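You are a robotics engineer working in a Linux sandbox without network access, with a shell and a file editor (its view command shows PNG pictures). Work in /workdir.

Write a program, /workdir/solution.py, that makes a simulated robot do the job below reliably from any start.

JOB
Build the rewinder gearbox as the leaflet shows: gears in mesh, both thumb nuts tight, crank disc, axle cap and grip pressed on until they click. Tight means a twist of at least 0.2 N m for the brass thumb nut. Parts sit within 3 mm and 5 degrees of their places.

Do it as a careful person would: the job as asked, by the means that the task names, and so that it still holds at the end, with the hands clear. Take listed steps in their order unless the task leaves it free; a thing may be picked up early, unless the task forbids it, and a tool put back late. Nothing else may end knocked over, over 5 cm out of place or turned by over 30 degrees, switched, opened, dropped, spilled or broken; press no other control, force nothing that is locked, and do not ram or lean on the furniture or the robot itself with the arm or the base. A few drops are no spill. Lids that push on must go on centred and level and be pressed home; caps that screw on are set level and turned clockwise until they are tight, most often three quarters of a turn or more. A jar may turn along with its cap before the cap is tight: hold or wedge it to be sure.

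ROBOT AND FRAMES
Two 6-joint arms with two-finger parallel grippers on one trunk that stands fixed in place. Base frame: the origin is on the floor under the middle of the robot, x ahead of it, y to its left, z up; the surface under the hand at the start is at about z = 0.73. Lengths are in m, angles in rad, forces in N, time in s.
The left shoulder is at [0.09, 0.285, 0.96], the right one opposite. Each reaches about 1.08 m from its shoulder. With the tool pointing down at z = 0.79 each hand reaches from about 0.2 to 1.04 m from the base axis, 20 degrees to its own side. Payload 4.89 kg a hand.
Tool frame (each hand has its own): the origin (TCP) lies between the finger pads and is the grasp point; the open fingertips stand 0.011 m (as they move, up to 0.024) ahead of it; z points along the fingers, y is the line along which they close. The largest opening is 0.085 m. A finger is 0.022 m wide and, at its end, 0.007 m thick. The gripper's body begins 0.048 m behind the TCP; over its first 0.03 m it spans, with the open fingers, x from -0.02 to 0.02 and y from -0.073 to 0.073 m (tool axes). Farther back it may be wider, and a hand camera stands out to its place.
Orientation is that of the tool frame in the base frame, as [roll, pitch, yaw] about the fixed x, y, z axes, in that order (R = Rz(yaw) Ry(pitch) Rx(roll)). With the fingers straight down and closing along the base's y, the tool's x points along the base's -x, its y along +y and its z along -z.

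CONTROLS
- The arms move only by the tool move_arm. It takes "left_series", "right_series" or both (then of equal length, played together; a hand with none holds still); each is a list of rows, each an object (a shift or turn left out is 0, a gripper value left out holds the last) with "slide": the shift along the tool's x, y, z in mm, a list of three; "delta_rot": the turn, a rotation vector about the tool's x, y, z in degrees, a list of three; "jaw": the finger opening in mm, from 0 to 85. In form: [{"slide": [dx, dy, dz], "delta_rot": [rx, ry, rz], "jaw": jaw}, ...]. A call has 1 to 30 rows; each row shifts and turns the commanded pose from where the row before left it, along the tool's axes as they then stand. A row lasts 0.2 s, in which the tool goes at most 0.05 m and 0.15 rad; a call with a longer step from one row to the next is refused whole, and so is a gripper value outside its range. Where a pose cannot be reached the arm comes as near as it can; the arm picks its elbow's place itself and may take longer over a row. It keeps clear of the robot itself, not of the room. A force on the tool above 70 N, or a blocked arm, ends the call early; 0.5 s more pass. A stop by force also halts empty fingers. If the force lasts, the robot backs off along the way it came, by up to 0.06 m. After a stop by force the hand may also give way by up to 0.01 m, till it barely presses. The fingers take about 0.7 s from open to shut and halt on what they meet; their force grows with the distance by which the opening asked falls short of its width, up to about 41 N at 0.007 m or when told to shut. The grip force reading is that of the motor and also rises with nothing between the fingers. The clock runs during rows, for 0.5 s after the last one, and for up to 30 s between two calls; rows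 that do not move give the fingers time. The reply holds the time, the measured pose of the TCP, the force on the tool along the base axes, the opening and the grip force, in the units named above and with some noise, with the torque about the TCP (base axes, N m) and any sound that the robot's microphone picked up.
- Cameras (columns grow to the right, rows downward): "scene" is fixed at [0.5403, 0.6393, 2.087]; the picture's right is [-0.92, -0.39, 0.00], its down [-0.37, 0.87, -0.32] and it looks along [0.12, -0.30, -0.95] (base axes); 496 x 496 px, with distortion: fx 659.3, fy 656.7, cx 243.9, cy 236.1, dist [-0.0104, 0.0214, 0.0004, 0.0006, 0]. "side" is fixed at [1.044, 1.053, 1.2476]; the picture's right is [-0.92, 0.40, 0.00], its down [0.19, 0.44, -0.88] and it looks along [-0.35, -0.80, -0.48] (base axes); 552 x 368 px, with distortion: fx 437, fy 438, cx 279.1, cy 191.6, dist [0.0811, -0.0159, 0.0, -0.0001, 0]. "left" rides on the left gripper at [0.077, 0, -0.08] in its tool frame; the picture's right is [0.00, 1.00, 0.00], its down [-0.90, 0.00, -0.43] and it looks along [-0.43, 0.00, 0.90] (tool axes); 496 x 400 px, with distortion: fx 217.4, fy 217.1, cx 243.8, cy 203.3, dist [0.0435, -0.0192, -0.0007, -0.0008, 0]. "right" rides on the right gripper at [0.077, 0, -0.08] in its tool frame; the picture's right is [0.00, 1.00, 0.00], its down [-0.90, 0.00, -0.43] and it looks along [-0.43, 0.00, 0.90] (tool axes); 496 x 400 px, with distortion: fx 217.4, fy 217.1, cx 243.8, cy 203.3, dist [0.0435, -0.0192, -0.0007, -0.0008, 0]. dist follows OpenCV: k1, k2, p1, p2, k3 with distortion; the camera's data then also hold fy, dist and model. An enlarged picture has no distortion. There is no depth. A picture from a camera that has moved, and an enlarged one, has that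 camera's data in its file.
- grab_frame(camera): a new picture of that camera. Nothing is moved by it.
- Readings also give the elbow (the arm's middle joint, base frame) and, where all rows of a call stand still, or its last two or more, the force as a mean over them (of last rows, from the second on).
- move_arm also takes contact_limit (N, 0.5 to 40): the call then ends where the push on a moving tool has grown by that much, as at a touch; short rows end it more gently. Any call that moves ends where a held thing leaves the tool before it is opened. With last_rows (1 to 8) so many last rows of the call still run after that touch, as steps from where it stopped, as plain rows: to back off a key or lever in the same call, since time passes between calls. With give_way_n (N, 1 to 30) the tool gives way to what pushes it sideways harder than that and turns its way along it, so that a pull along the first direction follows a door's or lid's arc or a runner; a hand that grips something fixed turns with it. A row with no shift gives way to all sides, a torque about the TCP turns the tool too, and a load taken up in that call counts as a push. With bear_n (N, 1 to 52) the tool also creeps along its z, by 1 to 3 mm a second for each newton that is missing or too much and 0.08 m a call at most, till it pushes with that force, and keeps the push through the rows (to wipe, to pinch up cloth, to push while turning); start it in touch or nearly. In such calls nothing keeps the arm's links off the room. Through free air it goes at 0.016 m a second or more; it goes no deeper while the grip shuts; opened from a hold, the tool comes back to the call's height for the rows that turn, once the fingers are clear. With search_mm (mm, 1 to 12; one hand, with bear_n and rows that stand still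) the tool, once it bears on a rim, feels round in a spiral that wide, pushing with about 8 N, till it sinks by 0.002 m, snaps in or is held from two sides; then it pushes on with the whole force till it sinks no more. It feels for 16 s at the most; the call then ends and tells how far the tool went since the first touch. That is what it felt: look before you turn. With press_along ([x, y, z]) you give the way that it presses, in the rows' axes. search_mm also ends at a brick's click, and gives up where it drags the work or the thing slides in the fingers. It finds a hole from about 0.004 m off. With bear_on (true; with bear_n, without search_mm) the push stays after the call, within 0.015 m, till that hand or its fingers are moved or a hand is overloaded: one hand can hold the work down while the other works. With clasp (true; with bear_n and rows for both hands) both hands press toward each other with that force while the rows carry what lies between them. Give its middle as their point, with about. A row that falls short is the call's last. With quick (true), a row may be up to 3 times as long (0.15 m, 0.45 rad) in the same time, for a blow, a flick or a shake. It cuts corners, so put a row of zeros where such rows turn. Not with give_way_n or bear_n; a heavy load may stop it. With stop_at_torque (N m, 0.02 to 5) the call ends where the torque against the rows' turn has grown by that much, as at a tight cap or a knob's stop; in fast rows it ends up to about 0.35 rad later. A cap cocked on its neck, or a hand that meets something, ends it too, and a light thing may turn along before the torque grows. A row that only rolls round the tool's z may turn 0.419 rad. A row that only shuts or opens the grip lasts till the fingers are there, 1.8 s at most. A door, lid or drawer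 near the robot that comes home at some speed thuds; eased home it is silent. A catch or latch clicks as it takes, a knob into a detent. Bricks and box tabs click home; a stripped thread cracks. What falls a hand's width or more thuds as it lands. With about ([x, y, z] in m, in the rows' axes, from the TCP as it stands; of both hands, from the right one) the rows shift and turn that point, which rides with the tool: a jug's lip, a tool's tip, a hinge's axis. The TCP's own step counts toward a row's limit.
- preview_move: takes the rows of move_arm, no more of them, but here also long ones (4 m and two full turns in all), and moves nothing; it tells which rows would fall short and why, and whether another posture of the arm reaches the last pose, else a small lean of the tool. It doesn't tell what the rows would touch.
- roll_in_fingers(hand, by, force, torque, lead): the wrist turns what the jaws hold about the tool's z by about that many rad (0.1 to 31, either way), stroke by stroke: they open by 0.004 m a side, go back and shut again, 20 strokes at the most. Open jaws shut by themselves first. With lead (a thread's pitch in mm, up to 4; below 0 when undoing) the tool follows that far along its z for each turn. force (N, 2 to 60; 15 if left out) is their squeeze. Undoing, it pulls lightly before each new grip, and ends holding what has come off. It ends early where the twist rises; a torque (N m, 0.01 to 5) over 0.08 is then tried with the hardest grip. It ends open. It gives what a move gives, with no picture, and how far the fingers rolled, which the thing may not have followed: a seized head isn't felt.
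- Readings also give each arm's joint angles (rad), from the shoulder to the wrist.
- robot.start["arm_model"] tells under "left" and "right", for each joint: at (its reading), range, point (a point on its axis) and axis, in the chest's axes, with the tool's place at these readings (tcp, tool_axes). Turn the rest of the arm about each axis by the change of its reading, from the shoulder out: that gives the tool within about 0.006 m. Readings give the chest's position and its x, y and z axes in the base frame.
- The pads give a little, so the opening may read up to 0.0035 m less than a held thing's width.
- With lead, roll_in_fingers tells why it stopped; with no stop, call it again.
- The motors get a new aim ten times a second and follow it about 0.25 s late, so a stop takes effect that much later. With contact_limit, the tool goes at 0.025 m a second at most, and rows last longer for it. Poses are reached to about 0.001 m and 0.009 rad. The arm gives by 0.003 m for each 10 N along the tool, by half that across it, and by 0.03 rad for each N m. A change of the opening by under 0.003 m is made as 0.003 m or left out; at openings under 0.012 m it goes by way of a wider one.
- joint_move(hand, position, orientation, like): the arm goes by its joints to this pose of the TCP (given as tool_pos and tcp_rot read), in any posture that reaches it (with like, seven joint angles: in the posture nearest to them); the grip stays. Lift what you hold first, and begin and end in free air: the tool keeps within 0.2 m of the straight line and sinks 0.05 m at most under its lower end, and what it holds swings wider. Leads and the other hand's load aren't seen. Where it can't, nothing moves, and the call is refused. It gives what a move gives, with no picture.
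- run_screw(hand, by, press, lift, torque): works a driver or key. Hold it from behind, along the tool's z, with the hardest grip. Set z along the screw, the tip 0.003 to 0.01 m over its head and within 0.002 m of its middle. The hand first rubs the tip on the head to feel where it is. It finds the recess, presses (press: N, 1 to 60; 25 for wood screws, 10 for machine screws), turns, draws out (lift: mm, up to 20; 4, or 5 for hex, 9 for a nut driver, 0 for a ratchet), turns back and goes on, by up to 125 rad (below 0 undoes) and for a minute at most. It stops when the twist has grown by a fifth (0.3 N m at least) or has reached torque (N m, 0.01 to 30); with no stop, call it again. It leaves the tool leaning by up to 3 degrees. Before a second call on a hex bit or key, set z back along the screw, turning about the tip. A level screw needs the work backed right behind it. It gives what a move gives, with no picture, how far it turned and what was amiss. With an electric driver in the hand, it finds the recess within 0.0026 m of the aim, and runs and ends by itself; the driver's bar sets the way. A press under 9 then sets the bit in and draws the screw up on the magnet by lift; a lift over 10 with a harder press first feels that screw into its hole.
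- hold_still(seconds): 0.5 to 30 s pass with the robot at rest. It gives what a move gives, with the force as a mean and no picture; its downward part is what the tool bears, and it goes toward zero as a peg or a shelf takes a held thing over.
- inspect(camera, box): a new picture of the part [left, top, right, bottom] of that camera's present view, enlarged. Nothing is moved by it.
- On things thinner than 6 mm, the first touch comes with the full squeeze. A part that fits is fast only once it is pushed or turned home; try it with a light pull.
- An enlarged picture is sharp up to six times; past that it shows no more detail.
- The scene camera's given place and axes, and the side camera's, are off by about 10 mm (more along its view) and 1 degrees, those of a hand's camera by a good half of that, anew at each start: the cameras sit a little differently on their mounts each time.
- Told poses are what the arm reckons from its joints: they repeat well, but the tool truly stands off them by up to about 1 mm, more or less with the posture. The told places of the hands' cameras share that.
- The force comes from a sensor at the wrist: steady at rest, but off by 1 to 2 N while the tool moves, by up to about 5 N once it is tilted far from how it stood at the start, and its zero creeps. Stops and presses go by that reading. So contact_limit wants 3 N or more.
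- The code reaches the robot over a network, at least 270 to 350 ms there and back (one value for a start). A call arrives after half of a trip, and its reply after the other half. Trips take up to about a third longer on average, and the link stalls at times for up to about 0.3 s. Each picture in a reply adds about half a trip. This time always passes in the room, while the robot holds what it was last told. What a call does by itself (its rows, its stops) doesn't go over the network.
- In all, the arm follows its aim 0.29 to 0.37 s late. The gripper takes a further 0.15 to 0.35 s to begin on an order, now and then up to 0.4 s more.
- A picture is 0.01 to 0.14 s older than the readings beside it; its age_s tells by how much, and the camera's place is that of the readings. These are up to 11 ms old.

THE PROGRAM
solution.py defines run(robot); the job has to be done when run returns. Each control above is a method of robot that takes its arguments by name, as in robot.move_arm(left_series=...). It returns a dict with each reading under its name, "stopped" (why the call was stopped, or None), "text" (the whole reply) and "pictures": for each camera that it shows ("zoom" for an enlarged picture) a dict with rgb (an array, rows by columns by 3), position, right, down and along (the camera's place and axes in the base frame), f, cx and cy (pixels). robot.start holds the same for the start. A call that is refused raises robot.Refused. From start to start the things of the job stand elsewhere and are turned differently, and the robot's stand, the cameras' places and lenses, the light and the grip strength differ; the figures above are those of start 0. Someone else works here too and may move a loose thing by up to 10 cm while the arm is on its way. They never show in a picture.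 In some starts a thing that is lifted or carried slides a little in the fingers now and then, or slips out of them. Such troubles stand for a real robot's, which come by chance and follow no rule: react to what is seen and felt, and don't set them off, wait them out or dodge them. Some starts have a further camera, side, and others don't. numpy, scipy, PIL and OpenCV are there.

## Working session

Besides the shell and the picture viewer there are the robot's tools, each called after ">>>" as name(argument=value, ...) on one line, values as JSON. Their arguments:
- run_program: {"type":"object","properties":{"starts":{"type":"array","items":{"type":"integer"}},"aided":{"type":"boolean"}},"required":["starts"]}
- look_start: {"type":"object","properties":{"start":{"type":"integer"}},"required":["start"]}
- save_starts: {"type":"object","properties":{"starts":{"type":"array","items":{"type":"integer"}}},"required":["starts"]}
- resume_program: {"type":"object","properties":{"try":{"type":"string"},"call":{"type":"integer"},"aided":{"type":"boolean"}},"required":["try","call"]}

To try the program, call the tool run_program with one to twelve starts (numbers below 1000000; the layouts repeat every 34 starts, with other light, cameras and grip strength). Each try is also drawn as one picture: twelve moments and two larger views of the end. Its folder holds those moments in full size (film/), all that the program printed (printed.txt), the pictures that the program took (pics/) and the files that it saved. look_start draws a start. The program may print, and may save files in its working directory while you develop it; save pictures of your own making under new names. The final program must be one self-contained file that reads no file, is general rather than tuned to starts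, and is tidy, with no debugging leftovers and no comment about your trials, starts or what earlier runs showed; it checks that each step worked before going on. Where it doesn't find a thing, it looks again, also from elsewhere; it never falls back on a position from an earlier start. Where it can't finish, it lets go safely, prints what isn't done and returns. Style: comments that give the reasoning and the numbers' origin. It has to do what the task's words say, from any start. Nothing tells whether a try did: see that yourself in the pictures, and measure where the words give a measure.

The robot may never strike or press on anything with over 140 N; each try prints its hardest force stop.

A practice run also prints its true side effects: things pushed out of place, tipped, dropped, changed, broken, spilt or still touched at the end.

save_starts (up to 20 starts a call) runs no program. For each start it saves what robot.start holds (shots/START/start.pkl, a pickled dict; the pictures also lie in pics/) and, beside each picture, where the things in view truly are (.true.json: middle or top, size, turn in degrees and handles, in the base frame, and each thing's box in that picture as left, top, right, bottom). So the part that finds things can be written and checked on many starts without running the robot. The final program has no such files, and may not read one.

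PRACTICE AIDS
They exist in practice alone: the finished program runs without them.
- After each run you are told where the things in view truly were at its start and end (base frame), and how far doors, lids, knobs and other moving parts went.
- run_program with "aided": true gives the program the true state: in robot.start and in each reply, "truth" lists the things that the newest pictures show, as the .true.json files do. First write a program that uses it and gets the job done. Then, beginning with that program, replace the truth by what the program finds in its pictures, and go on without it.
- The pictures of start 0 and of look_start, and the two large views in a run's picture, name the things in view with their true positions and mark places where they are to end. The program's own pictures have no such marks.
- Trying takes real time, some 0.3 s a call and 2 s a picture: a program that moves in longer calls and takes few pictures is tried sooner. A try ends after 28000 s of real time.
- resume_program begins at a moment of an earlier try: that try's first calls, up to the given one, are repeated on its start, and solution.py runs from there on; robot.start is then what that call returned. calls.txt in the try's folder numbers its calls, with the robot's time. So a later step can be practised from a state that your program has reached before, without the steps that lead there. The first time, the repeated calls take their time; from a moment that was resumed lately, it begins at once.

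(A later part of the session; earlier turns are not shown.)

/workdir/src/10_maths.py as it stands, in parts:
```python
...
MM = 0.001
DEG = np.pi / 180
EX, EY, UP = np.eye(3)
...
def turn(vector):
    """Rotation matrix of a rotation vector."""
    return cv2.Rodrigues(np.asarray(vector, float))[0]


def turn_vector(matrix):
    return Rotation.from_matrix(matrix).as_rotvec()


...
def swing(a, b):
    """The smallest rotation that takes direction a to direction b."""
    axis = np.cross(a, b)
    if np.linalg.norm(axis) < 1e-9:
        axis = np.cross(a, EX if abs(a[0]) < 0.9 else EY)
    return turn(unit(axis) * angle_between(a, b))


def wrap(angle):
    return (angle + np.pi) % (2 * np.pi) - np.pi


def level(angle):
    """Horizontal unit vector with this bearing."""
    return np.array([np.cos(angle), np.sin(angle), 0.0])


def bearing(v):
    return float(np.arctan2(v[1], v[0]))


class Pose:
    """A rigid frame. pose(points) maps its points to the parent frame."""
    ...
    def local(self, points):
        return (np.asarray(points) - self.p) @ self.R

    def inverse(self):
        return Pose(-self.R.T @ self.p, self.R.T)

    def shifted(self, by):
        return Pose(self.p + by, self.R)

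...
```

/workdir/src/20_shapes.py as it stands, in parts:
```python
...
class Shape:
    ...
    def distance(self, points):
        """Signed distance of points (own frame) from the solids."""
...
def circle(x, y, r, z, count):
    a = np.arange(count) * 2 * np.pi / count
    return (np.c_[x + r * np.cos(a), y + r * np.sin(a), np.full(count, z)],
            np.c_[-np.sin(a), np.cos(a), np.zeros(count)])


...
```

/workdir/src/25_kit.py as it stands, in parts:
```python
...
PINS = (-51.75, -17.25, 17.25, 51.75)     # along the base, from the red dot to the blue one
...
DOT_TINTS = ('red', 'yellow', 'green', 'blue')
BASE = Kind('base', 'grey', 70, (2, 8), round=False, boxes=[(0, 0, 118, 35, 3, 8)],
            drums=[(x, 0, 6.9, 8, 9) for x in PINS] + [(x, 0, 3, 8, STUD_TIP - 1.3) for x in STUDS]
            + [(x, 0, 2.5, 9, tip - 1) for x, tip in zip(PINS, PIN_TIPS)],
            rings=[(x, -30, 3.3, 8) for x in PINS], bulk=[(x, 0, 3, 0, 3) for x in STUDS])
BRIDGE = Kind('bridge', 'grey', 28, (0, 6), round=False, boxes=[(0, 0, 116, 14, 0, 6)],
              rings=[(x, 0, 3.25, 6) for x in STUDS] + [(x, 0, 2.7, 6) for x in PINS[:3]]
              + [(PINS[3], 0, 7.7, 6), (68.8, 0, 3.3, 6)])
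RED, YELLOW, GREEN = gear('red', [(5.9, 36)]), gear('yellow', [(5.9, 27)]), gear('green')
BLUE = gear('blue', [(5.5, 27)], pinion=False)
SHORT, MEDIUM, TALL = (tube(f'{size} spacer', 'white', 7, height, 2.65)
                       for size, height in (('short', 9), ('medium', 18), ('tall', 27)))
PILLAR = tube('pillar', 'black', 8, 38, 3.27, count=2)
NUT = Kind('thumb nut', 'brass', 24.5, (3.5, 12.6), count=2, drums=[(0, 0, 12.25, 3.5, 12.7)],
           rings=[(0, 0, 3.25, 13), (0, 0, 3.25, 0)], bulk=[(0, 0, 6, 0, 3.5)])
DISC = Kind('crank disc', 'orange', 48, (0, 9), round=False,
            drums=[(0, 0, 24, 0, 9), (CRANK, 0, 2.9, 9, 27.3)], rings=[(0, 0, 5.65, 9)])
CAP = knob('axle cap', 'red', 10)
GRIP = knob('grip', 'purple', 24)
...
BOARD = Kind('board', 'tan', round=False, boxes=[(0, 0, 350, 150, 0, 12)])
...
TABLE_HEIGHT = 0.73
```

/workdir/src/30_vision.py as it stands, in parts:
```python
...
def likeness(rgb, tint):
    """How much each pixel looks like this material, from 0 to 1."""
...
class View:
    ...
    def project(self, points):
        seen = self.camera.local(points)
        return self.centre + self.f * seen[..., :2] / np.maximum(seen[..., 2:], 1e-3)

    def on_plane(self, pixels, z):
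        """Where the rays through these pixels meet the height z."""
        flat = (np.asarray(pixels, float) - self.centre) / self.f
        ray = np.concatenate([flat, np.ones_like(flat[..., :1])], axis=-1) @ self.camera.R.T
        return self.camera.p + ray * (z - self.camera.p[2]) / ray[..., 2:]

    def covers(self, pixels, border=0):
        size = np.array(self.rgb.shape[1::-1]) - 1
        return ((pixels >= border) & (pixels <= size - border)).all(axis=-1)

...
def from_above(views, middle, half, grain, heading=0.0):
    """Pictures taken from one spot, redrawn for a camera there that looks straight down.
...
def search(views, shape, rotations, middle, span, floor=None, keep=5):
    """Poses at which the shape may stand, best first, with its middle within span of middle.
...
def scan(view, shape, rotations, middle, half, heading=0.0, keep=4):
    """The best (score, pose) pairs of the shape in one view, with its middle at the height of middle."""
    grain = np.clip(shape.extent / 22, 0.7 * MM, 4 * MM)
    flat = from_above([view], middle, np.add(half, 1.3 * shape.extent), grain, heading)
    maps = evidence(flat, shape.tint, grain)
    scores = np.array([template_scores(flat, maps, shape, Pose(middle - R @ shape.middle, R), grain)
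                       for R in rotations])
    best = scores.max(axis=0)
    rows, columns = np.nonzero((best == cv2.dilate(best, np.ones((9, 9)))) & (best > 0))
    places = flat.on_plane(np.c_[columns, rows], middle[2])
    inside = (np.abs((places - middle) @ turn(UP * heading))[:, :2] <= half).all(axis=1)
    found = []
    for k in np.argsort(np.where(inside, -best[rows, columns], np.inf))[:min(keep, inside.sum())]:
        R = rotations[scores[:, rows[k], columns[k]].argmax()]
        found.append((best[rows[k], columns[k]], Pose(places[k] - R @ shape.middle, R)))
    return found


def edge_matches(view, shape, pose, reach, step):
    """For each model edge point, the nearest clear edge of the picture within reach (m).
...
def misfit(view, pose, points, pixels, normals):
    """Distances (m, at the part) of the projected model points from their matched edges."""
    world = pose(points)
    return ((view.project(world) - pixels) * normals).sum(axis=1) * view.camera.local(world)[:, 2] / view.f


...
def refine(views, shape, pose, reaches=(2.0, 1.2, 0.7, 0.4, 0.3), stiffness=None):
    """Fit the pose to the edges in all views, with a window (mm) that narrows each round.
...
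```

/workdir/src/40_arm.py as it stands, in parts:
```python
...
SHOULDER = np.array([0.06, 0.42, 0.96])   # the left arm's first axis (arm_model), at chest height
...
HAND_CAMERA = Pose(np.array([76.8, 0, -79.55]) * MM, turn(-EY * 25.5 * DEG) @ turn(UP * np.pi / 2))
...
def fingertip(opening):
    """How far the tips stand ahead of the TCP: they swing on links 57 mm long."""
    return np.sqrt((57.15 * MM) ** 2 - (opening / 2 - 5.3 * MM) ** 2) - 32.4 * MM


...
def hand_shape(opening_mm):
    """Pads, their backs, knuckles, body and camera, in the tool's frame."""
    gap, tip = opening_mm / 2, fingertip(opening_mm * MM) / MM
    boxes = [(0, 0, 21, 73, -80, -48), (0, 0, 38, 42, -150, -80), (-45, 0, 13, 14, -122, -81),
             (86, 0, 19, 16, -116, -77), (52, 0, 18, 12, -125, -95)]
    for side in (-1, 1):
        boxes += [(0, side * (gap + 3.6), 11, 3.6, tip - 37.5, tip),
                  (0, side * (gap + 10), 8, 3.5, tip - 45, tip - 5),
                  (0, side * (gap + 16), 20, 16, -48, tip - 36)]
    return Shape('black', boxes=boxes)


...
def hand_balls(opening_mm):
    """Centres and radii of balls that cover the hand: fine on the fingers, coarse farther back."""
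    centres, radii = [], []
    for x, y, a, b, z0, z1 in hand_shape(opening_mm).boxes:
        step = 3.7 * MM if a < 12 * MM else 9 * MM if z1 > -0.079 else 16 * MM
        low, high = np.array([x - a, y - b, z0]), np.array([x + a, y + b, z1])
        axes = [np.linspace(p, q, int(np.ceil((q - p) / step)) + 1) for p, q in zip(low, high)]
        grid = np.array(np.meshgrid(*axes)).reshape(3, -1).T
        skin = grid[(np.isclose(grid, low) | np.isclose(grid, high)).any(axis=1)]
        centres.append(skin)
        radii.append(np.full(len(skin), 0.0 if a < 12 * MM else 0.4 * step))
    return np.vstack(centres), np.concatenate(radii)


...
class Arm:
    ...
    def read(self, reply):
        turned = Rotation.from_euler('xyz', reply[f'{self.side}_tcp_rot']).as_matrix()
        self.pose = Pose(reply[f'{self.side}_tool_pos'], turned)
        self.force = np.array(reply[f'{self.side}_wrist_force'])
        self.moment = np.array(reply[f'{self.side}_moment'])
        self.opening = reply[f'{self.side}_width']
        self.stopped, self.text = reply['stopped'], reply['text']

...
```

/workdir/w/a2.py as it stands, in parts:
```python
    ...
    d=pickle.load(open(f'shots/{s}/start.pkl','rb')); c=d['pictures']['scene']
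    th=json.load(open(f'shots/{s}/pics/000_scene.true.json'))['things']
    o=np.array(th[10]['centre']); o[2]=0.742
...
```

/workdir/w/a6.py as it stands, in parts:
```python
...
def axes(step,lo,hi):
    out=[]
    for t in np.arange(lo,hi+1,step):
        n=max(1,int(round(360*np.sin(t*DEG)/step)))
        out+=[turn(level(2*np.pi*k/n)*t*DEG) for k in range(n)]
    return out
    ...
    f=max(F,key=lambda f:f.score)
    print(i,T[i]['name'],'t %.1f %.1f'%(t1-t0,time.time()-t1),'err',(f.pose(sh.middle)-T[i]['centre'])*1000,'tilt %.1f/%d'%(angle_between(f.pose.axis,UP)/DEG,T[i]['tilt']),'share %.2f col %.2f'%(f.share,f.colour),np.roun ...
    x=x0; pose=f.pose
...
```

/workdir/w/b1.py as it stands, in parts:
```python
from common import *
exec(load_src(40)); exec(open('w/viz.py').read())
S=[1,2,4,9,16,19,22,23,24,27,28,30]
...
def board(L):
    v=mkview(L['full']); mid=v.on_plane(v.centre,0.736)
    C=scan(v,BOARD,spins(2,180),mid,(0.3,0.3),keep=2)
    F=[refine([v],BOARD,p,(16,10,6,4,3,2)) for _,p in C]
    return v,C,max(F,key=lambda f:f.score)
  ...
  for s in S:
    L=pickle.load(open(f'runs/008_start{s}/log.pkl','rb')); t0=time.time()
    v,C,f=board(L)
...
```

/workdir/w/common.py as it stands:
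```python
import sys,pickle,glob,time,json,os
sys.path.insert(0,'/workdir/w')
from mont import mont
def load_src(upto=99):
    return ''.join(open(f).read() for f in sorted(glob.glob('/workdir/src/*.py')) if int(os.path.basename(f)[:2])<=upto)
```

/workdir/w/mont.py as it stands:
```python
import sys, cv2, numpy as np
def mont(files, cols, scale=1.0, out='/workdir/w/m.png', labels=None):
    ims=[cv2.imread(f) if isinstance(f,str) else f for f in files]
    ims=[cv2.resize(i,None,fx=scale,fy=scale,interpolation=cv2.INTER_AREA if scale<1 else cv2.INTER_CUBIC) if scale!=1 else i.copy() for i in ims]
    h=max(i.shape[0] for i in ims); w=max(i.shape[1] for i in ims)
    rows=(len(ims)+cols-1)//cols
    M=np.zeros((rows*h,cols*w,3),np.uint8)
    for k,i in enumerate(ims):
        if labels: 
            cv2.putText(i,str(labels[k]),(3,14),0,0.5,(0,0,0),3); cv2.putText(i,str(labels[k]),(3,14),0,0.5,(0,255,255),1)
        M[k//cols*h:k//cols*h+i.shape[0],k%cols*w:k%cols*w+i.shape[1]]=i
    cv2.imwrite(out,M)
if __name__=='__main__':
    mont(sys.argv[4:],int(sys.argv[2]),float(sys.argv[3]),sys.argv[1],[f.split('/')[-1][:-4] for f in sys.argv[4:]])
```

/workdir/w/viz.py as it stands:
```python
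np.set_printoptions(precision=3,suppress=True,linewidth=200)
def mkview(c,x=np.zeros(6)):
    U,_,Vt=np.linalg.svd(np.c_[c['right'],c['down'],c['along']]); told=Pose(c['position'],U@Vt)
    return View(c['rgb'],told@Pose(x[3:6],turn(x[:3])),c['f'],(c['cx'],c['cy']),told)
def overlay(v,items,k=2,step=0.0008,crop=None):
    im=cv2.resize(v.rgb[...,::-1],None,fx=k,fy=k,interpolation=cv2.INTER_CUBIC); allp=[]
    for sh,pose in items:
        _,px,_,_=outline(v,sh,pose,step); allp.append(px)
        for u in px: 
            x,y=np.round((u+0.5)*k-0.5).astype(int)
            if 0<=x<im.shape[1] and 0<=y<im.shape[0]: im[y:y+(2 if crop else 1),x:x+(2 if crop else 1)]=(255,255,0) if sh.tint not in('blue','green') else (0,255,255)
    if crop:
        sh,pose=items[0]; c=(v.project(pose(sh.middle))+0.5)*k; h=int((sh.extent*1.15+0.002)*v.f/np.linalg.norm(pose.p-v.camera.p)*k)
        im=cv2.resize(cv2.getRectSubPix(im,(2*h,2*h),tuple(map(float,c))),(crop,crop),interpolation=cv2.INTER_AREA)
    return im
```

View /workdir/w/m.png

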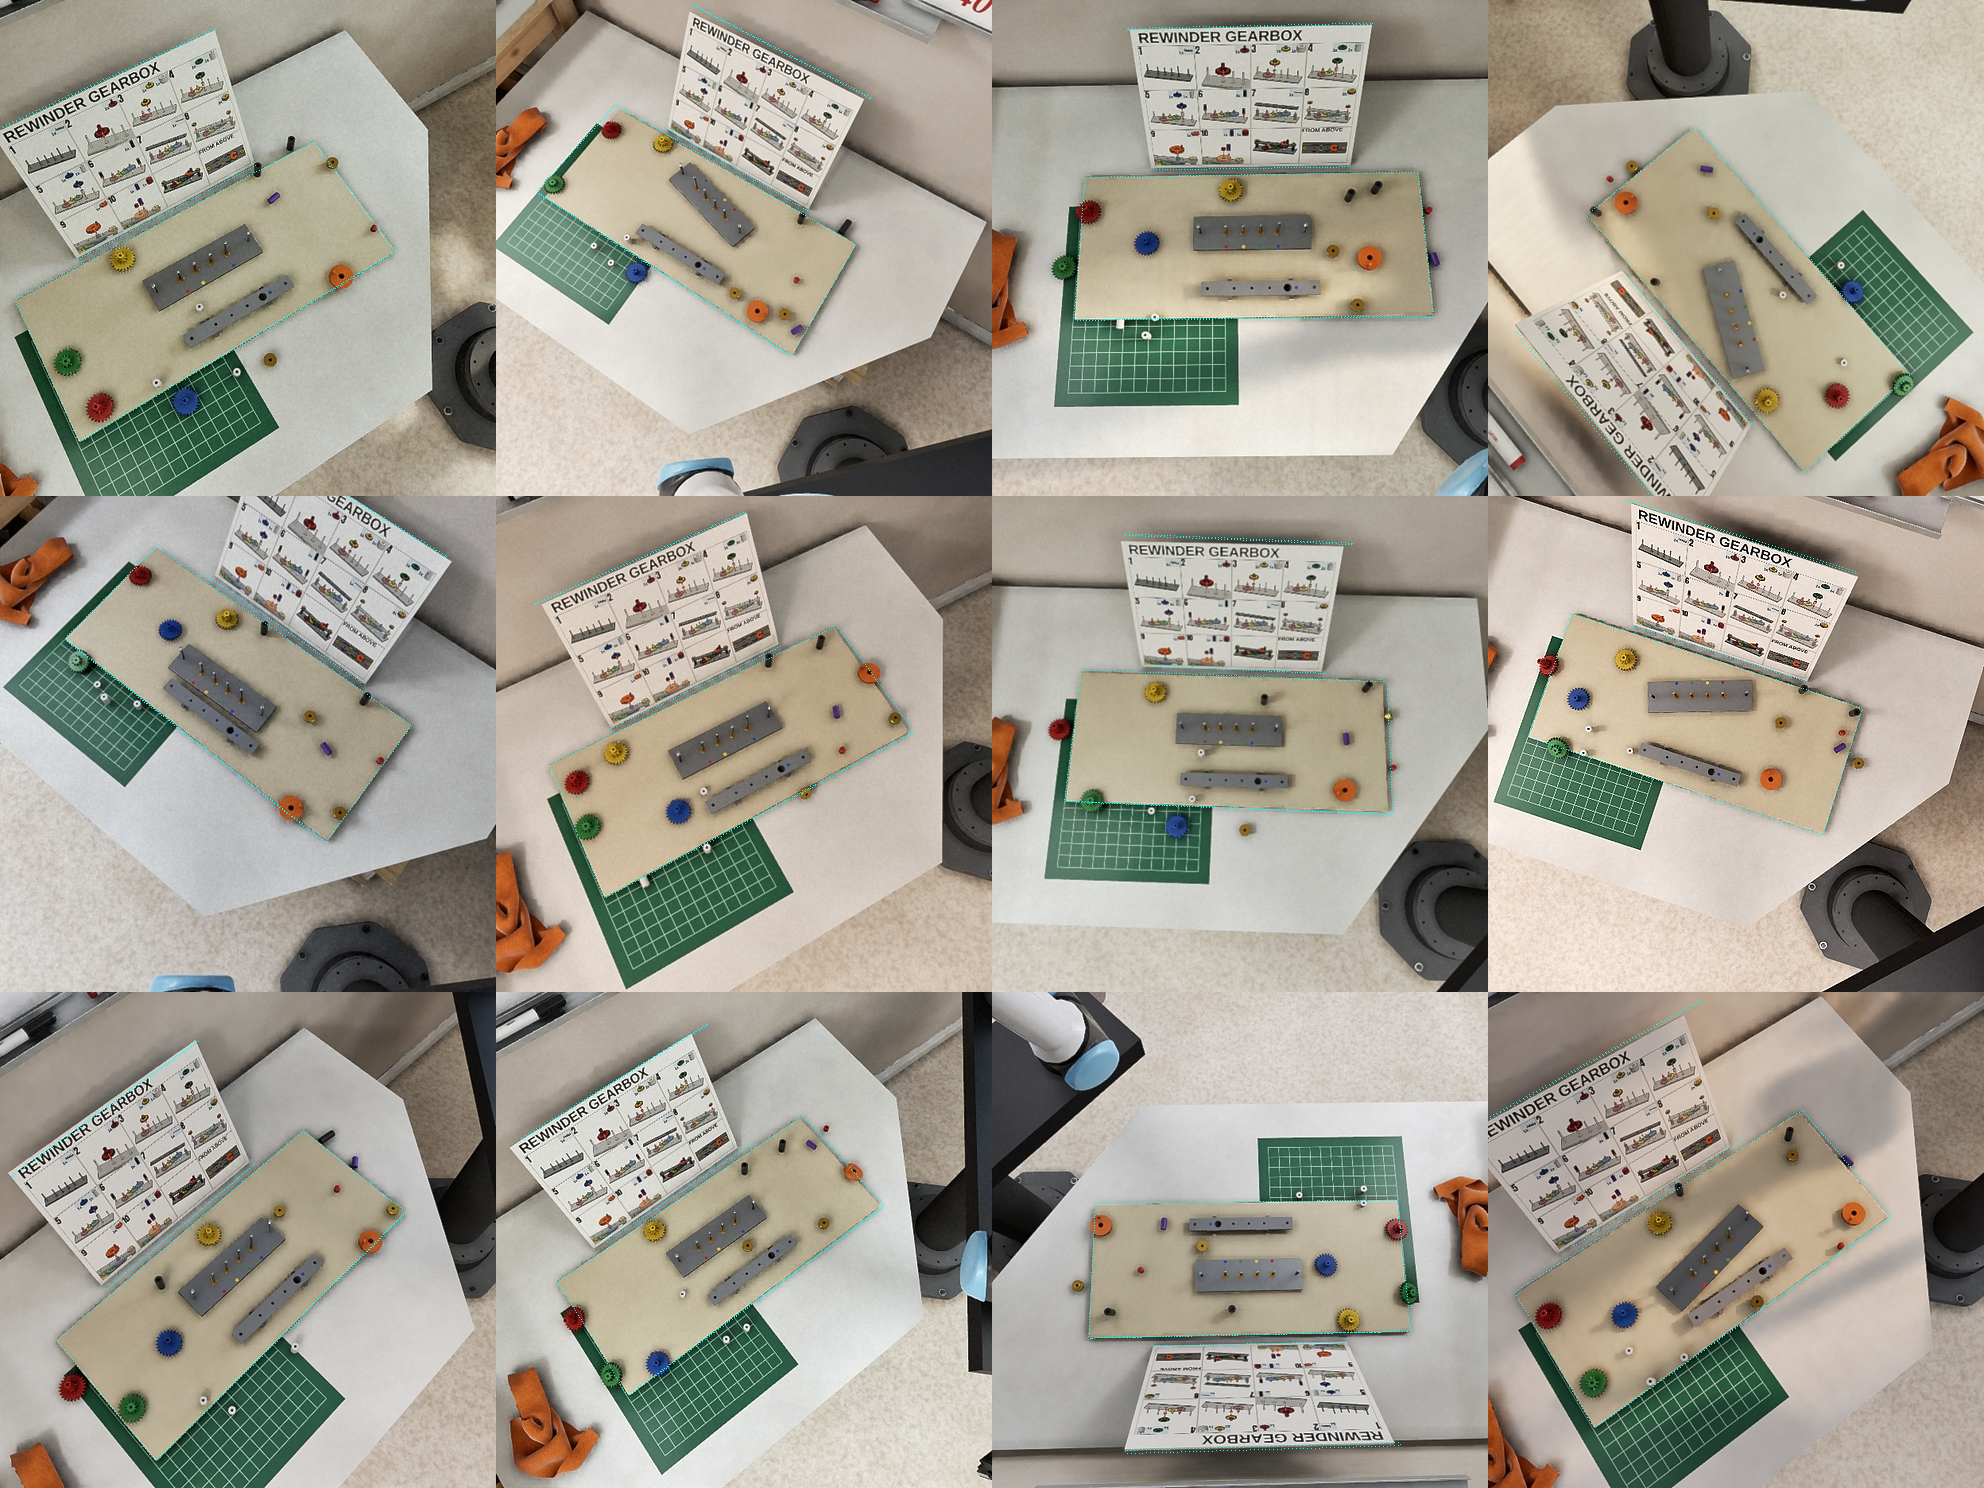

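```bash
cd /workdir; cat > src/35_finding.py <<'E'


# ---------------------------------------------------------------------------
# Finding things in pictures
# ---------------------------------------------------------------------------

HALF_TURN = turn(UP * np.pi)


def spins(step, end=360):
    """Rotations about the upright, step degrees apart."""
    return [turn(UP * a * DEG) for a in np.arange(0, end, step)]


def tilts(step, low, high):
    """Rotations that spread a part's axis evenly between two angles (degrees) from the upright."""
    return [turn(level(a) * tilt * DEG) for tilt in np.arange(low, high + 1, step)
            for a in np.linspace(0, 2 * np.pi, max(1, round(360 * np.sin(tilt * DEG) / step)), endpoint=False)]


def stiff(shift, tilt, axes=np.eye(3)):
    """Stiffness for refine from how far (mm, degrees) the pose may be off along and about these axes.

    The edges of one picture share much of their error, so each counts as 0.5 mm off.
    """
    weights = (0.5 * MM / np.r_[np.multiply(shift, MM), np.multiply(tilt, DEG)]) ** 2
    frame = np.kron(np.eye(2), axes)
    return frame @ np.diag(weights) @ frame.T


ON_THE_LEVEL = stiff((50, 50, 0.01), (0.01, 0.01, 50))


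def best(fits):
    return max(fits, key=lambda fit: fit.score)


def dot_likeness(views, pose, dots):
    """How well the pictures show these (tint, place in mm) dots of a thing at pose."""
    total = 0.0
    for view, (tint, place) in itertools.product(views, dots):
        pixels = view.project(pose(circle(*place[:2], 1.5, place[2], 8)[0] * MM))
        if view.covers(pixels).all():
            column, row = np.round(pixels).astype(int).T
            total += likeness(view.rgb[row, column][None], tint).mean()
    return total


def right_way_round(views, kind, pose):
    """The base and the bridge have the same outline when turned end for end; their dots tell."""
    dots = [(tint, (x, -30, 8)) for tint, x in zip(DOT_TINTS, PINS)] if kind is BASE else [
        ('blue', (68.8, 0, 6)), ('black', (PINS[3], 4.5, 6)), ('black', (PINS[3], -4.5, 6))]
    return max((pose, pose @ Pose(R=HALF_TURN)), key=lambda p: dot_likeness(views, p, dots))


def find_board(whole, tiles):
    """The board in the scene camera's frame, with its y toward the leaflet, away from the arm."""
    middle = whole.on_plane(whole.centre, TABLE_HEIGHT)
    guesses = scan(whole, BOARD, spins(2, 180), middle, (0.3, 0.3), keep=2)
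    if not guesses:
        return None
    fit = best(refine([whole], BOARD, pose, (16, 10, 6, 4), stiff((30, 30, 5), (0.3, 0.3, 9)))
               for _, pose in guesses)
    pose = refine(tiles, BOARD, fit.pose, (6, 4, 2.5, 1.5, 1), stiff((30, 30, 10), (0.7, 0.7, 9))).pose
    if pose.R[:, 1] @ (pose.p - SHOULDER) < 0:
        pose = pose @ Pose(R=HALF_TURN)
    return pose if fit.share > 0.3 else None


def find_long(view, kind, board, lift):
    """The base or the bridge, lying level at lift over the board's top."""
    middle = board((0, 0, BOARD.height + lift + kind.height / 2))
    guesses = scan(view, kind, spins(2, 180 if kind is BRIDGE else 360), middle, (0.35, 0.2),
                   bearing(board.R[:, 0]), keep=3)
    fits = []
    for _, pose in guesses:
        pose = refine([view], kind, pose, (6, 4, 2.5, 1.5), ON_THE_LEVEL).pose
        fits.append(refine([view], kind, right_way_round([view], kind, pose), (1.5, 1), ON_THE_LEVEL))
    return sorted(fits, key=lambda fit: -fit.score)


def resting_ways(kind):
    """The orientations to scan for. Flat parts look much the same when they lean."""
    if kind is DISC:
        return spins(60)
    if kind.teeth:
        return [np.eye(3)]
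    if kind is NUT:
        return [np.eye(3)] + tilts(45, 55, 55)
    return [np.eye(3)] + [R @ turn(EY * np.pi / 2) for R in spins(20, 180)]


def sightings(view, kind, board, patches):
    """(score, pose) of the likely places of a small part, in patches (middle, half) of the board's frame."""
    found = []
    for middle, half in patches:
        for _, group in itertools.groupby(resting_ways(kind), lambda R: round(R[2, 2], 2)):
            group = list(group)
            rise = -((kind.corners - kind.middle) @ group[0][2]).min()
            for score, pose in scan(view, kind, group, board(np.r_[middle, BOARD.height + rise]), half,
                                    bearing(board.R[:, 0])):
                # Beside the board it stands lower, and so farther along the ray.
                ray = pose(kind.middle) - view.camera.p
                if (np.abs(board.local(pose(kind.middle))[:2]) > BOARD.boxes[0, 2:4]).any():
                    pose = pose.shifted(ray * BOARD.height / -ray[2])
                found.append((score, pose))
    return sorted(found, key=lambda f: -f[0])


def fit_mount(looks, mount, base):
    """The hand camera's error on its mount, and the base's pose, that explain all looks at the base.

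    A look is a view and its edge matches. Turning the hand about its own axis
    tells the mount's shift across that axis, leaning it tells the shift along it.
    """
    def posed(x):
        return Pose(x[:3], turn(x[3:6])), Pose(base.p + x[6:9], turn(x[9:]) @ base.R)

    def errors(x):
        mount, base = posed(x)
        found = [x[:3] / (0.01 / MM), x[3:6] / (0.02 / MM)]
        for view, (points, pixels, normals, weights, _) in looks:
            view.camera = view.told @ mount
            found.append(misfit(view, base, points, pixels, normals) * weights)
        return np.concatenate(found) / MM

    x = np.r_[mount.p, turn_vector(mount.R), np.zeros(6)]
    x = least_squares(errors, x, x_scale=0.01, max_nfev=6).x
    x = least_squares(errors, x, x_scale=0.01, loss='soft_l1', f_scale=0.2, max_nfev=12).x
    return (*posed(x), float(np.median(np.abs(errors(x)))) * MM)
E
cat > w/b2.py <<'E'
from common import *
exec(load_src(40)); exec(open('w/viz.py').read())
S=[int(a) for a in sys.argv[1:]] or [1,2,4,9,16,19,22,23,24,27,28,30]
for s in S:
    L=pickle.load(open(f'runs/008_start{s}/log.pkl','rb')); t0=time.time()
    T=json.load(open(f'shots/{s}/pics/000_scene.true.json'))['things']
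    whole=mkview(L['full']); tiles=[mkview(c) for c in L['tiles']]
    b=find_board(whole,tiles); tl=turn_vector(swing(UP,b.axis))/DEG
    lv=Pose((*b.p[:2],TABLE_HEIGHT),turn(UP*bearing(b.R[:,0]))); fix=lv@b.inverse()
    for v in tiles: v.camera=fix@v.told
    mos=from_above(tiles,lv((0,-0.05,0.012)),(0.52,0.3),0.6*MM,bearing(lv.R[:,0])); t1=time.time()
    F=find_long(mos,BASE,lv,0); G=find_long(mos,BRIDGE,lv,0.009); t2=time.time()
    base=F[0].pose
    print(s,'tilt',tl[:2],'z %.0f'%(b.p[2]*1000),'base',(base.p-T[0]['centre'])[:2]*1000,round(wrap(bearing(base.R[:,0])-T[0]['yaw']*DEG)/DEG,1),[(round(f.share,2),round(f.score)) for f in F],'bridge',round(bearing(G[0].pose.R[:,0])/DEG),[(round(f.share,2),round(f.score)) for f in G],'t %.1f %.1f'%(t1-t0,t2-t1))
    mount=Pose(); looks=[]; b0=base; sh=[]
    for k,c in enumerate(L['base']):
        v=mkview(c); v.camera=v.told@mount
        tool=v.told@HAND_CAMERA.inverse(); v.screens=[(hand_shape(85),tool)]
        C=search([v],BASE,[turn(UP*a*DEG)@base.R for a in (-2,0,2)],base(BASE.middle),0.045 if k==0 else 0.02,floor=(base.p[2]-0.012,base.p[2]+0.012),keep=1)
        f=refine([v],BASE,C[0],(5,3,2,1.2,0.7,0.4,0.3),stiff((50,50,20),(1,1,9))); sh.append(f.share)
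        looks.append((v,edge_matches(v,BASE,f.pose,0.4*MM,1.5*MM)))
        mount,base,rms=fit_mount(looks,mount,f.pose if k==0 else base)
    print('    shares',np.round(sh,2),'mount',mount.p*1000,turn_vector(mount.R)/DEG,'base',(base.p-[*T[0]['centre'][:2],0.742])*1000,turn_vector(swing(UP,base.axis))[:2]/DEG,'rms %.2f t %.1f'%(rms*1000,time.time()-t2))
    pickle.dump((fix.p,fix.R,lv.p,lv.R,b0.p,b0.R,base.p,base.R,mount.p,mount.R,G[0].pose.p,G[0].pose.R),open(f'w/cal{s}.pkl','wb'))
E
python3 w/b2.py
```

```text
1 tilt [0.717 0.396] z 729 base [2.364 5.924] -0.3 [(np.float64(0.59), 442), (np.float64(0.2), -306), (np.float64(0.17), -377)] bridge -135 [(np.float64(0.69), 354), (np.float64(0.35), 0), (np.float64(0.25), -97)] t 2.6 1.8
    shares [0. 0. 0. 0. 0. 0. 0. 0. 0. 0.] mount [0. 0. 0.] [0. 0. 0.] base [ 2.364 -0.076  3.   ] [-0.    -0.003] rms 0.00 t 0.5
2 tilt [2.082 0.372] z 717 base [ 1.244 -0.866] -0.1 [(np.float64(0.6), 493), (np.float64(0.27), -146), (np.float64(0.2), -297)] bridge -135 [(np.float64(0.59), 248), (np.float64(0.51), 161), (np.float64(0.33), -17)] t 2.3 1.9
    shares [0. 0. 0. 0. 0. 0. 0. 0. 0. 0.] mount [0. 0. 0.] [0. 0. 0.] base [-10.756  -0.866   6.   ] [-0.003  0.001] rms 0.00 t 0.5
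4 tilt [-0.501  0.693] z 720 base [ -5.55  -18.283] -0.4 [(np.float64(0.65), 547), (np.float64(0.22), -203), (np.float64(0.19), -326)] bridge -135 [(np.float64(0.69), 342), (np.float64(0.29), -61), (np.float64(0.26), -94)] t 2.4 1.9
    shares [0. 0. 0. 0. 0. 0. 0. 0. 0. 0.] mount [0. 0. 0.] [0. 0. 0.] base [3.45  5.717 6.001] [-0.001  0.002] rms 0.00 t 0.5
9 tilt [-1.155 -0.102] z 722 base [ 6.006 -9.753] -0.3 [(np.float64(0.77), 598), (np.float64(0.54), 265)] bridge -135 [(np.float64(0.76), 408), (np.float64(0.4), 52), (np.float64(0.27), -80)] t 2.4 1.9
    shares [0. 0. 0. 0. 0. 0. 0. 0. 0. 0.] mount [0. 0. 0.] [0. 0. 0.] base [-2.994 -3.753  9.   ] [0.004 0.   ] rms 0.00 t 0.5
16 tilt [ 0.186 -0.41 ] z 730 base [11.874  5.154] 0.7 [(np.float64(0.61), 518), (np.float64(0.21), -275)] bridge -135 [(np.float64(0.6), 262), (np.float64(0.41), 64), (np.float64(0.32), -31)] t 2.4 1.9
    shares [0. 0. 0. 0. 0. 0. 0. 0. 0. 0.] mount [0. 0. 0.] [0. 0. 0.] base [-12.126  -0.846  12.001] [ 0.004 -0.002] rms 0.00 t 0.5
19 tilt [1.68  1.749] z 716 base [ -7.727 -29.167] 0.9 [(np.float64(0.26), -178), (np.float64(0.17), -388), (np.float64(0.17), -389)] bridge -134 [(np.float64(0.59), 245), (np.float64(0.3), -48), (np.float64(0.24), -113)] t 2.4 2.0
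    shares [0. 0. 0. 0. 0. 0. 0. 0. 0. 0.] mount [0. 0. 0.] [0. 0. 0.] base [10.273  3.832 -6.   ] [ 0. -0.] rms 0.00 t 0.5
22 tilt [-0.18   1.482] z 716 base [-5.544 -2.371] -0.4 [(np.float64(0.66), 549), (np.float64(0.47), 212), (np.float64(0.3), -74)] bridge -135 [(np.float64(0.72), 370), (np.float64(0.28), -77), (np.float64(0.26), -89)] t 2.4 2.0
    shares [0. 0. 0. 0. 0. 0. 0. 0. 0. 0.] mount [0. 0. 0.] [0. 0. 0.] base [ 3.456 -5.371  0.001] [ 0.    -0.003] rms 0.00 t 0.5
23 tilt [1.057 1.349] z 726 base [6.855 4.685] -0.0 [(np.float64(0.6), 407), (np.float64(0.43), 124), (np.float64(0.36), 22)] bridge -135 [(np.float64(0.87), 522), (np.float64(0.47), 127), (np.float64(0.36), 8)] t 2.5 2.0
    shares [0. 0. 0. 0. 0. 0. 0. 0. 0. 0.] mount [0. 0. 0.] [0. 0. 0.] base [-2.145  1.685  9.   ] [ 0.001 -0.001] rms 0.00 t 0.5
24 tilt [0.464 0.887] z 731 base [-2.52 10.31] -0.2 [(np.float64(0.68), 642), (np.float64(0.27), -157), (np.float64(0.22), -240)] bridge -135 [(np.float64(0.7), 362), (np.float64(0.49), 143), (np.float64(0.46), 119)] t 2.5 2.0
    shares [0. 0. 0. 0. 0. 0. 0. 0. 0. 0.] mount [0. 0. 0.] [0. 0. 0.] base [-2.52  1.31 12.  ] [0. 0.] rms 0.00 t 0.5
27 tilt [1.028 1.959] z 722 base [-9.678  3.101] -1.4 [(np.float64(0.57), 418), (np.float64(0.18), -346), (np.float64(0.17), -368)] bridge -136 [(np.float64(0.67), 331), (np.float64(0.35), -1), (np.float64(0.34), -7)] t 2.4 2.0
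    shares [0. 0. 0. 0. 0. 0. 0. 0. 0. 0.] mount [0. 0. 0.] [0. 0. 0.] base [-9.678 -5.899 -3.001] [ 0.    -0.002] rms 0.00 t 0.5
28 tilt [-3.211 -0.751] z 715 base [ 2.784 -6.076] -0.6 [(np.float64(0.65), 479), (np.float64(0.13), -393)] bridge -135 [(np.float64(0.52), 175), (np.float64(0.29), -63), (np.float64(0.28), -71)] t 2.4 1.8
    shares [0. 0. 0. 0. 0. 0. 0. 0. 0. 0.] mount [0. 0. 0.] [0. 0. 0.] base [-9.216 -3.076 -3.   ] [ 0.001 -0.   ] rms 0.00 t 0.5
30 tilt [ 0.318 -0.417] z 720 base [20.952 -4.819] -0.6 [(np.float64(0.66), 566)] bridge -135 [(np.float64(0.73), 394), (np.float64(0.48), 139), (np.float64(0.37), 25)] t 2.4 1.8
    shares [0. 0. 0. 0. 0. 0. 0. 0. 0. 0.] mount [0. 0. 0.] [0. 0. 0.] base [ 2.952 -1.819  6.   ] [ 0.002 -0.001] rms 0.00 t 0.5
```

```bash
cd /workdir; python3 - <<'E'
s=open('src/40_arm.py').read()
s=s.replace('''    """Pads, their backs, knuckles, body and camera, in the tool's frame."""
    gap, tip = opening_mm / 2, fingertip(opening_mm * MM) / MM
    boxes = [(0, 0, 21, 73, -80, -48), (0, 0, 38, 42, -150, -80), (-45, 0, 13, 14, -122, -81),
             (86, 0, 19, 16, -116, -77), (52, 0, 18, 12, -125, -95)]
''','''    """Body, pads, their backs and the knuckles, in the tool's frame."""
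    gap, tip = opening_mm / 2, fingertip(opening_mm * MM) / MM
    boxes = [(0, 0, 21, 73, -80, -48), (0, 0, 38, 42, -150, -80), (-45, 0, 13, 14, -122, -81)]
''')
s=s.replace('''    centres, radii = [], []
    for x, y, a, b, z0, z1 in hand_shape(opening_mm).boxes:''','''    centres, radii = [], []
    camera_and_bracket = np.array([(86, 0, 19, 16, -116, -77), (52, 0, 18, 12, -125, -95)]) * MM
    for x, y, a, b, z0, z1 in [*hand_shape(opening_mm).boxes, *camera_and_bracket]:''')
open('src/40_arm.py','w').write(s)
s=open('src/30_vision.py').read()
s=s.replace("grain = np.clip(shape.extent / 22, 0.7 * MM, 4 * MM)","grain = np.clip(np.sqrt(shape.extent * MM) / 5, 0.7 * MM, 4 * MM)")
open('src/30_vision.py','w').write(s)
s=open('w/b2.py').read()
s=s.replace("[(round(f.share,2),round(f.score)) for f in F]","np.round([f.share for f in F],2)").replace("[(round(f.share,2),round(f.score)) for f in G]","np.round([f.share for f in G],2)")
open('w/b2.py','w').write(s)
E
python3 w/b2.py
```

```text
1 tilt [0.721 0.394] z 729 base [2.368 5.937] -0.3 [0.59 0.16 0.16] bridge -135 [0.69 0.49 0.41] t 2.9 4.2
    shares [0.69 0.71 0.67 0.81 0.78 0.67 0.71 0.7  0.62 0.77] mount [ 0.59  -3.032 -3.73 ] [-0.237 -0.112  0.713] base [ 0.237 -0.563 -0.834] [0.174 0.053] rms 0.17 t 1.3
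2 tilt [2.073 0.494] z 717 base [ 1.157 -0.873] -0.2 [0.6  0.44 0.42] bridge -135 [0.59 0.44 0.42] t 2.6 4.4
    shares [0.79 0.78 0.68 0.77 0.81 0.67 0.61 0.62 0.59 0.78] mount [-0.165  1.164  6.408] [-1.08   0.229 -0.584] base [-0.351  0.05  -0.993] [0.106 0.112] rms 0.17 t 1.3
4 tilt [-0.5    0.693] z 720 base [ -5.552 -18.282] -0.4 [0.65 0.46 0.2 ] bridge -135 [0.69 0.48 0.45] t 2.6 4.1
    shares [0.55 0.78 0.67 0.81 0.76 0.55 0.67 0.69 0.57 0.75] mount [-7.377 -4.061  0.084] [ 0.337  0.257 -0.64 ] base [ 0.077 -0.424 -0.447] [0.096 0.113] rms 0.18 t 1.3
9 tilt [-1.337  0.191] z 723 base [ 5.892 -9.82 ] -0.3 [0.75 0.53 0.51] bridge -135 [0.76 0.57 0.51] t 2.6 4.1
    shares [0.81 0.81 0.73 0.77 0.8  0.56 0.68 0.63 0.6  0.75] mount [4.466 0.249 4.413] [ 0.122 -0.293  0.853] base [-0.109 -0.268 -0.683] [0.114 0.007] rms 0.16 t 1.2
16 tilt [ 0.184 -0.394] z 730 base [11.811  5.175] 0.7 [0.62 0.42 0.41] bridge -135 [0.6  0.43 0.42] t 2.6 4.3
    shares [0.67 0.72 0.62 0.73 0.7  0.68 0.67 0.44 0.56 0.69] mount [0.89  6.608 9.97 ] [ 0.113 -0.226 -0.079] base [-0.668 -0.317 -0.963] [-0.019  0.082] rms 0.20 t 1.4
19 tilt [0.32  1.839] z 716 base [ -2.794 -28.324] 0.6 [0.53 0.37 0.36] bridge -134 [0.57 0.47 0.33] t 2.8 4.3
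    shares [0.67 0.8  0.68 0.81 0.79 0.51 0.64 0.7  0.58 0.78] mount [-3.375 -5.194  4.345] [ 0.52   0.028 -0.325] base [-0.303 -0.54  -1.164] [0.151 0.054] rms 0.17 t 1.2
22 tilt [-0.191  1.46 ] z 716 base [-5.523 -2.392] -0.4 [0.66 0.47 0.46] bridge -135 [0.71 0.49 0.48] t 2.6 4.1
    shares [0.65 0.7  0.65 0.78 0.76 0.45 0.67 0.68 0.54 0.73] mount [ 2.496 -7.568  3.191] [ 0.069  0.172 -0.482] base [-0.756 -0.38  -0.019] [0.09  0.103] rms 0.20 t 1.3
23 tilt [1.054 1.294] z 726 base [6.904 4.686] -0.0 [0.6  0.43 0.37] bridge -135 [0.87 0.61 0.61] t 2.5 4.1
    shares [0.68 0.69 0.74 0.69 0.66 0.67 0.69 0.66 0.63 0.64] mount [ 3.128 -0.82  -2.343] [-0.062 -0.205  0.136] base [ 0.098 -0.831 -0.526] [-0.036  0.112] rms 0.18 t 1.3
24 tilt [0.465 0.888] z 731 base [-2.518 10.309] -0.2 [0.68 0.45 0.43] bridge -135 [0.7  0.48 0.37] t 2.5 4.0
    shares [0.67 0.74 0.57 0.78 0.77 0.67 0.64 0.67 0.57 0.69] mount [ 1.986  0.904 10.457] [ 0.525 -0.134  0.363] base [-0.84   0.602 -1.371] [0.159 0.288] rms 0.17 t 1.2
27 tilt [-1.5    0.676] z 715 base [-8.588  0.108] -1.6 [0.58 0.36 0.35] bridge -136 [0.69 0.43 0.39] t 2.4 4.3
    shares [0.68 0.72 0.6  0.79 0.81 0.67 0.68 0.38 0.57 0.71] mount [3.263 4.929 2.743] [-0.21   0.401 -0.763] base [ 0.522  0.631 -0.316] [0.114 0.033] rms 0.17 t 1.3
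28 tilt [-3.202 -0.742] z 715 base [ 2.774 -6.068] -0.6 [0.65 0.46 0.44] bridge -135 [0.52 0.4  0.35] t 2.7 4.0
    shares [0.49 0.68 0.42 0.76 0.76 0.63 0.49 0.67 0.57 0.68] mount [-0.784  5.834 -8.465] [-0.169  0.292  0.448] base [ 0.362  0.556 -0.776] [0.114 0.076] rms 0.19 t 1.3
30 tilt [ 0.413 -0.521] z 720 base [20.965 -4.726] -0.6 [0.66 0.42 0.41] bridge -135 [0.73 0.49 0.43] t 2.6 4.2
    shares [0.66 0.8  0.68 0.8  0.82 0.43 0.64 0.77 0.6  0.76] mount [-0.86  -5.124 -3.479] [-0.648  0.568  0.11 ] base [-0.073 -1.025 -1.666] [0.139 0.125] rms 0.18 t 1.4
```

```bash
cd /workdir; cat > w/b3.py <<'E'
from common import *
exec(load_src(40)); exec(open('w/viz.py').read())
S=[int(a) for a in sys.argv[1:]] or [1,2,4,9,16,19,22,23,24,27,28,30]
IDX={RED:[1],YELLOW:[3],GREEN:[5],BLUE:[7],DISC:[13],NUT:[11,12],PILLAR:[8,9],GRIP:[15],CAP:[14],TALL:[6],MEDIUM:[4],SHORT:[2]}
P=[((x,y),(0.125,0.125)) for x in(-.375,-.125,.125,.375) for y in(-0.2,0.05)]
for s in S:
    L=pickle.load(open(f'runs/008_start{s}/log.pkl','rb')); t0=time.time()
    T=json.load(open(f'shots/{s}/pics/000_scene.true.json'))['things']
    c=pickle.load(open(f'w/cal{s}.pkl','rb')); fix,lv,b0,base,mount,br=[Pose(*c[i:i+2]) for i in range(0,12,2)]
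    fl=lambda p:Pose(p.p,turn(UP*bearing(p.R[:,0]))); corr=fl(base)@fl(b0).inverse(); board=corr@lv; br=corr@br
    tiles=[mkview(c) for c in L['tiles']]
    for v in tiles: v.camera=corr@fix@v.told
    mos=from_above(tiles,board((0,-0.05,0.012)),(0.54,0.32),0.6*MM,bearing(board.R[:,0]))
    taken=[(BASE,base),(BRIDGE,br)]; out=[]
    for k,ii in IDX.items():
        F=[f for f in sightings(mos,k,board,P) if all(kk.distance(pp.local(f[1](k.middle)))>0.003 for kk,pp in taken) and board.local(f[1].p)[1]<0.185]
        G=[]
        for f in F:
            if all(np.linalg.norm(f[1](k.middle)-g[1](k.middle))>0.012+k.extent*0.6 for g in G): G.append(f)
        G=G[:6 if k.tint=='white' else k.count+2]; o=''
        for sc,p in G:
            d=[np.linalg.norm((p(k.middle)-t['centre'])[:2])*1000 for t in T]; j=int(np.argmin(d))
            o+=' %d%s'%(sc,'*%.0f'%d[j] if j in ii and d[j]<25 else '~' if j in(2,4,6) and d[j]<20 else '')
        out.append(k.name[:3]+o)
        if k.tint!='white': taken+=[(k,p) for _,p in G[:k.count]]
    print(s,'%.0fs'%(time.time()-t0),'|'.join(out))
E
python3 w/b3.py
```

```text
1 14s red 212*3 38 36|yel 237*2 51 36|gre 213*3 36 19|blu 260*3 45 32~|cra 445*3 133 114|thu 239*8 202*3 43 41|pil 162*4 153*3 134*19 76|gri 165*2 39 37|axl 100*3 34~ 22~|tal 99~ 93*2 66 64~ 48 44|med 105*1 86~ 70~ 44 38 32|sho 115~ 85*0 82~ 42 32 29
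2 14s red 261*7 59 46|yel 250*4 52 47|gre 219*10 34 27|blu 240*3 50 17|cra 457*1 120 75|thu 222*1 216*2 50 48|pil 156*3 100*7 83 70|gri 135*2 30 30|axl 93*2 26~ 23~|tal 87 79~ 76 75~ 74*4 58|med 93*6 83~ 77~ 70 66 43|sho 99~ 90*5 72~ 48 40 38
4 14s red 254*2 31 30|yel 265*1 44 42|gre 216*2 42 29~|blu 240*1 37 28~|cra 430*3 118 94|thu 225*2 220*1 43 41|pil 170*3 163*3 91 87|gri 132*3 44 44|axl 126*3 28~ 24|tal 112*1 93~ 91~ 64 53 53|med 131*2 107~ 107~ 49 40 37|sho 114*1 103~ 79~ 33 31 30
9 15s red 216*5 46 46|yel 275*2 46 45|gre 112*11 43 24|blu 191*3 49 40|cra 450*2 76 13~|thu 219*2 198*4 43 34|pil 105*3 105 102 97*1|gri 132*3 38 36|axl 108*3 35 31~|tal 88*2 85~ 75~ 59 44 43|med 99~ 92*1 83~ 49 43 41|sho 103~ 101~ 95*3 38 32 32
16 15s red 259*3 44 38~|yel 267*1 52 39~|gre 104*6 31~ 31|blu 263*2 53 45~|cra 454*3 80 15~|thu 217*3 204*2 50 49|pil 166*3 141*4 105 88|gri 163*1 36~ 34|axl 118*3 35 31~|tal 127*2 104~ 82~ 66 57 53|med 117*1 116~ 94~ 55 42 39|sho 114~ 108~ 107*2 43 35 30
19 14s red 278*3 31 31|yel 247*3 44 39|gre 174*2 44 27|blu 233*2 42 21~|cra 478*1 135 85|thu 224*5 172*1 47 45|pil 208*2 205*1 93 92|gri 133*3 43 43|axl 120*3 42 25~|tal 101*1 72~ 64~ 45 41 38|med 109~ 105*2 70~ 37 33 31|sho 97~ 81*1 64~ 30 25 25
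22 14s red 248*5 32 32|yel 272*3 44 42|gre 243*2 35 31|blu 279*1 45 42|cra 444*3 115 84|thu 207*1 96*5 41 38|pil 173*2 154*2 94 73|gri 150*2 50 49|axl 111*2 38~ 33|tal 82*2 81~ 80~ 58 54 49|med 97~ 92~ 88*0 46 41 39|sho 112*1 97~ 97~ 32 31 30
23 14s red 129*7 59 35|yel 253*2 72 52|gre 109*9 48 40|blu 213*4 70 47|cra 444*1 45 31|thu 234*2 196*3 52 39|pil 137*2 102*4 87*21 85|gri 138*4 45 43|axl 107*3 37 27|tal 84 84~ 77~ 67*3 66 55|med 85*2 81~ 70~ 59 49 47|sho 97~ 88*1 82~ 58 42 37
24 14s red 261*2 40 38|yel 249*0 44 39|gre 235*2 34 27|blu 250*2 38~ 34~|cra 445*3 47 10~|thu 232*1 220*2 48 37~|pil 254*1 187*0 115 95|gri 166*4 45 45|axl 128*2 35~ 24~|tal 94~ 84~ 70*3 62 49 48|med 102~ 94*2 64~ 49 45 35|sho 113*2 98~ 64~ 39 38 34
27 13s red 154*4 53 41|yel 265*1 45 45|gre 146*7 53 26|blu 246*3 50 39|cra 204*12 93 18|thu 221*1 204*0 44 41~|pil 182*1 180*3 132 97|gri 150*4 48 42|axl 143*2 35 34~|tal 123*2 116~ 68~ 56 55 47|med 123*1 121~ 77~ 42 38 35|sho 131~ 125~ 92*1 38 31 30
28 13s red 229*5 49 39|yel 254*3 56 41|gre 140*5 35 33|blu 259*2 35 27|cra 417*3 81 34|thu 220*2 175*4 34 32|pil 125*2 108 107*3 105|gri 133*3 35 34|axl 107*2 35 24~|tal 99*5 76~ 65~ 61 49 48|med 96~ 89~ 70*5 48 41 29|sho 100*4 98~ 83~ 48 32 27
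30 13s red 253*1 34~ 28|yel 264*1 40 37|gre 209*0 39 19|blu 228*1 27~ 23|cra 451*2 118 77|thu 234*2 211*1 39 39|pil 194*1 140*3 110 96|gri 138*2 44 44|axl 102*2 44 24~|tal 88~ 79*1 36 35 35 34|med 96*1 83~ 59~ 32 29 27|sho 87~ 76~ 70*2 28 20 20
```

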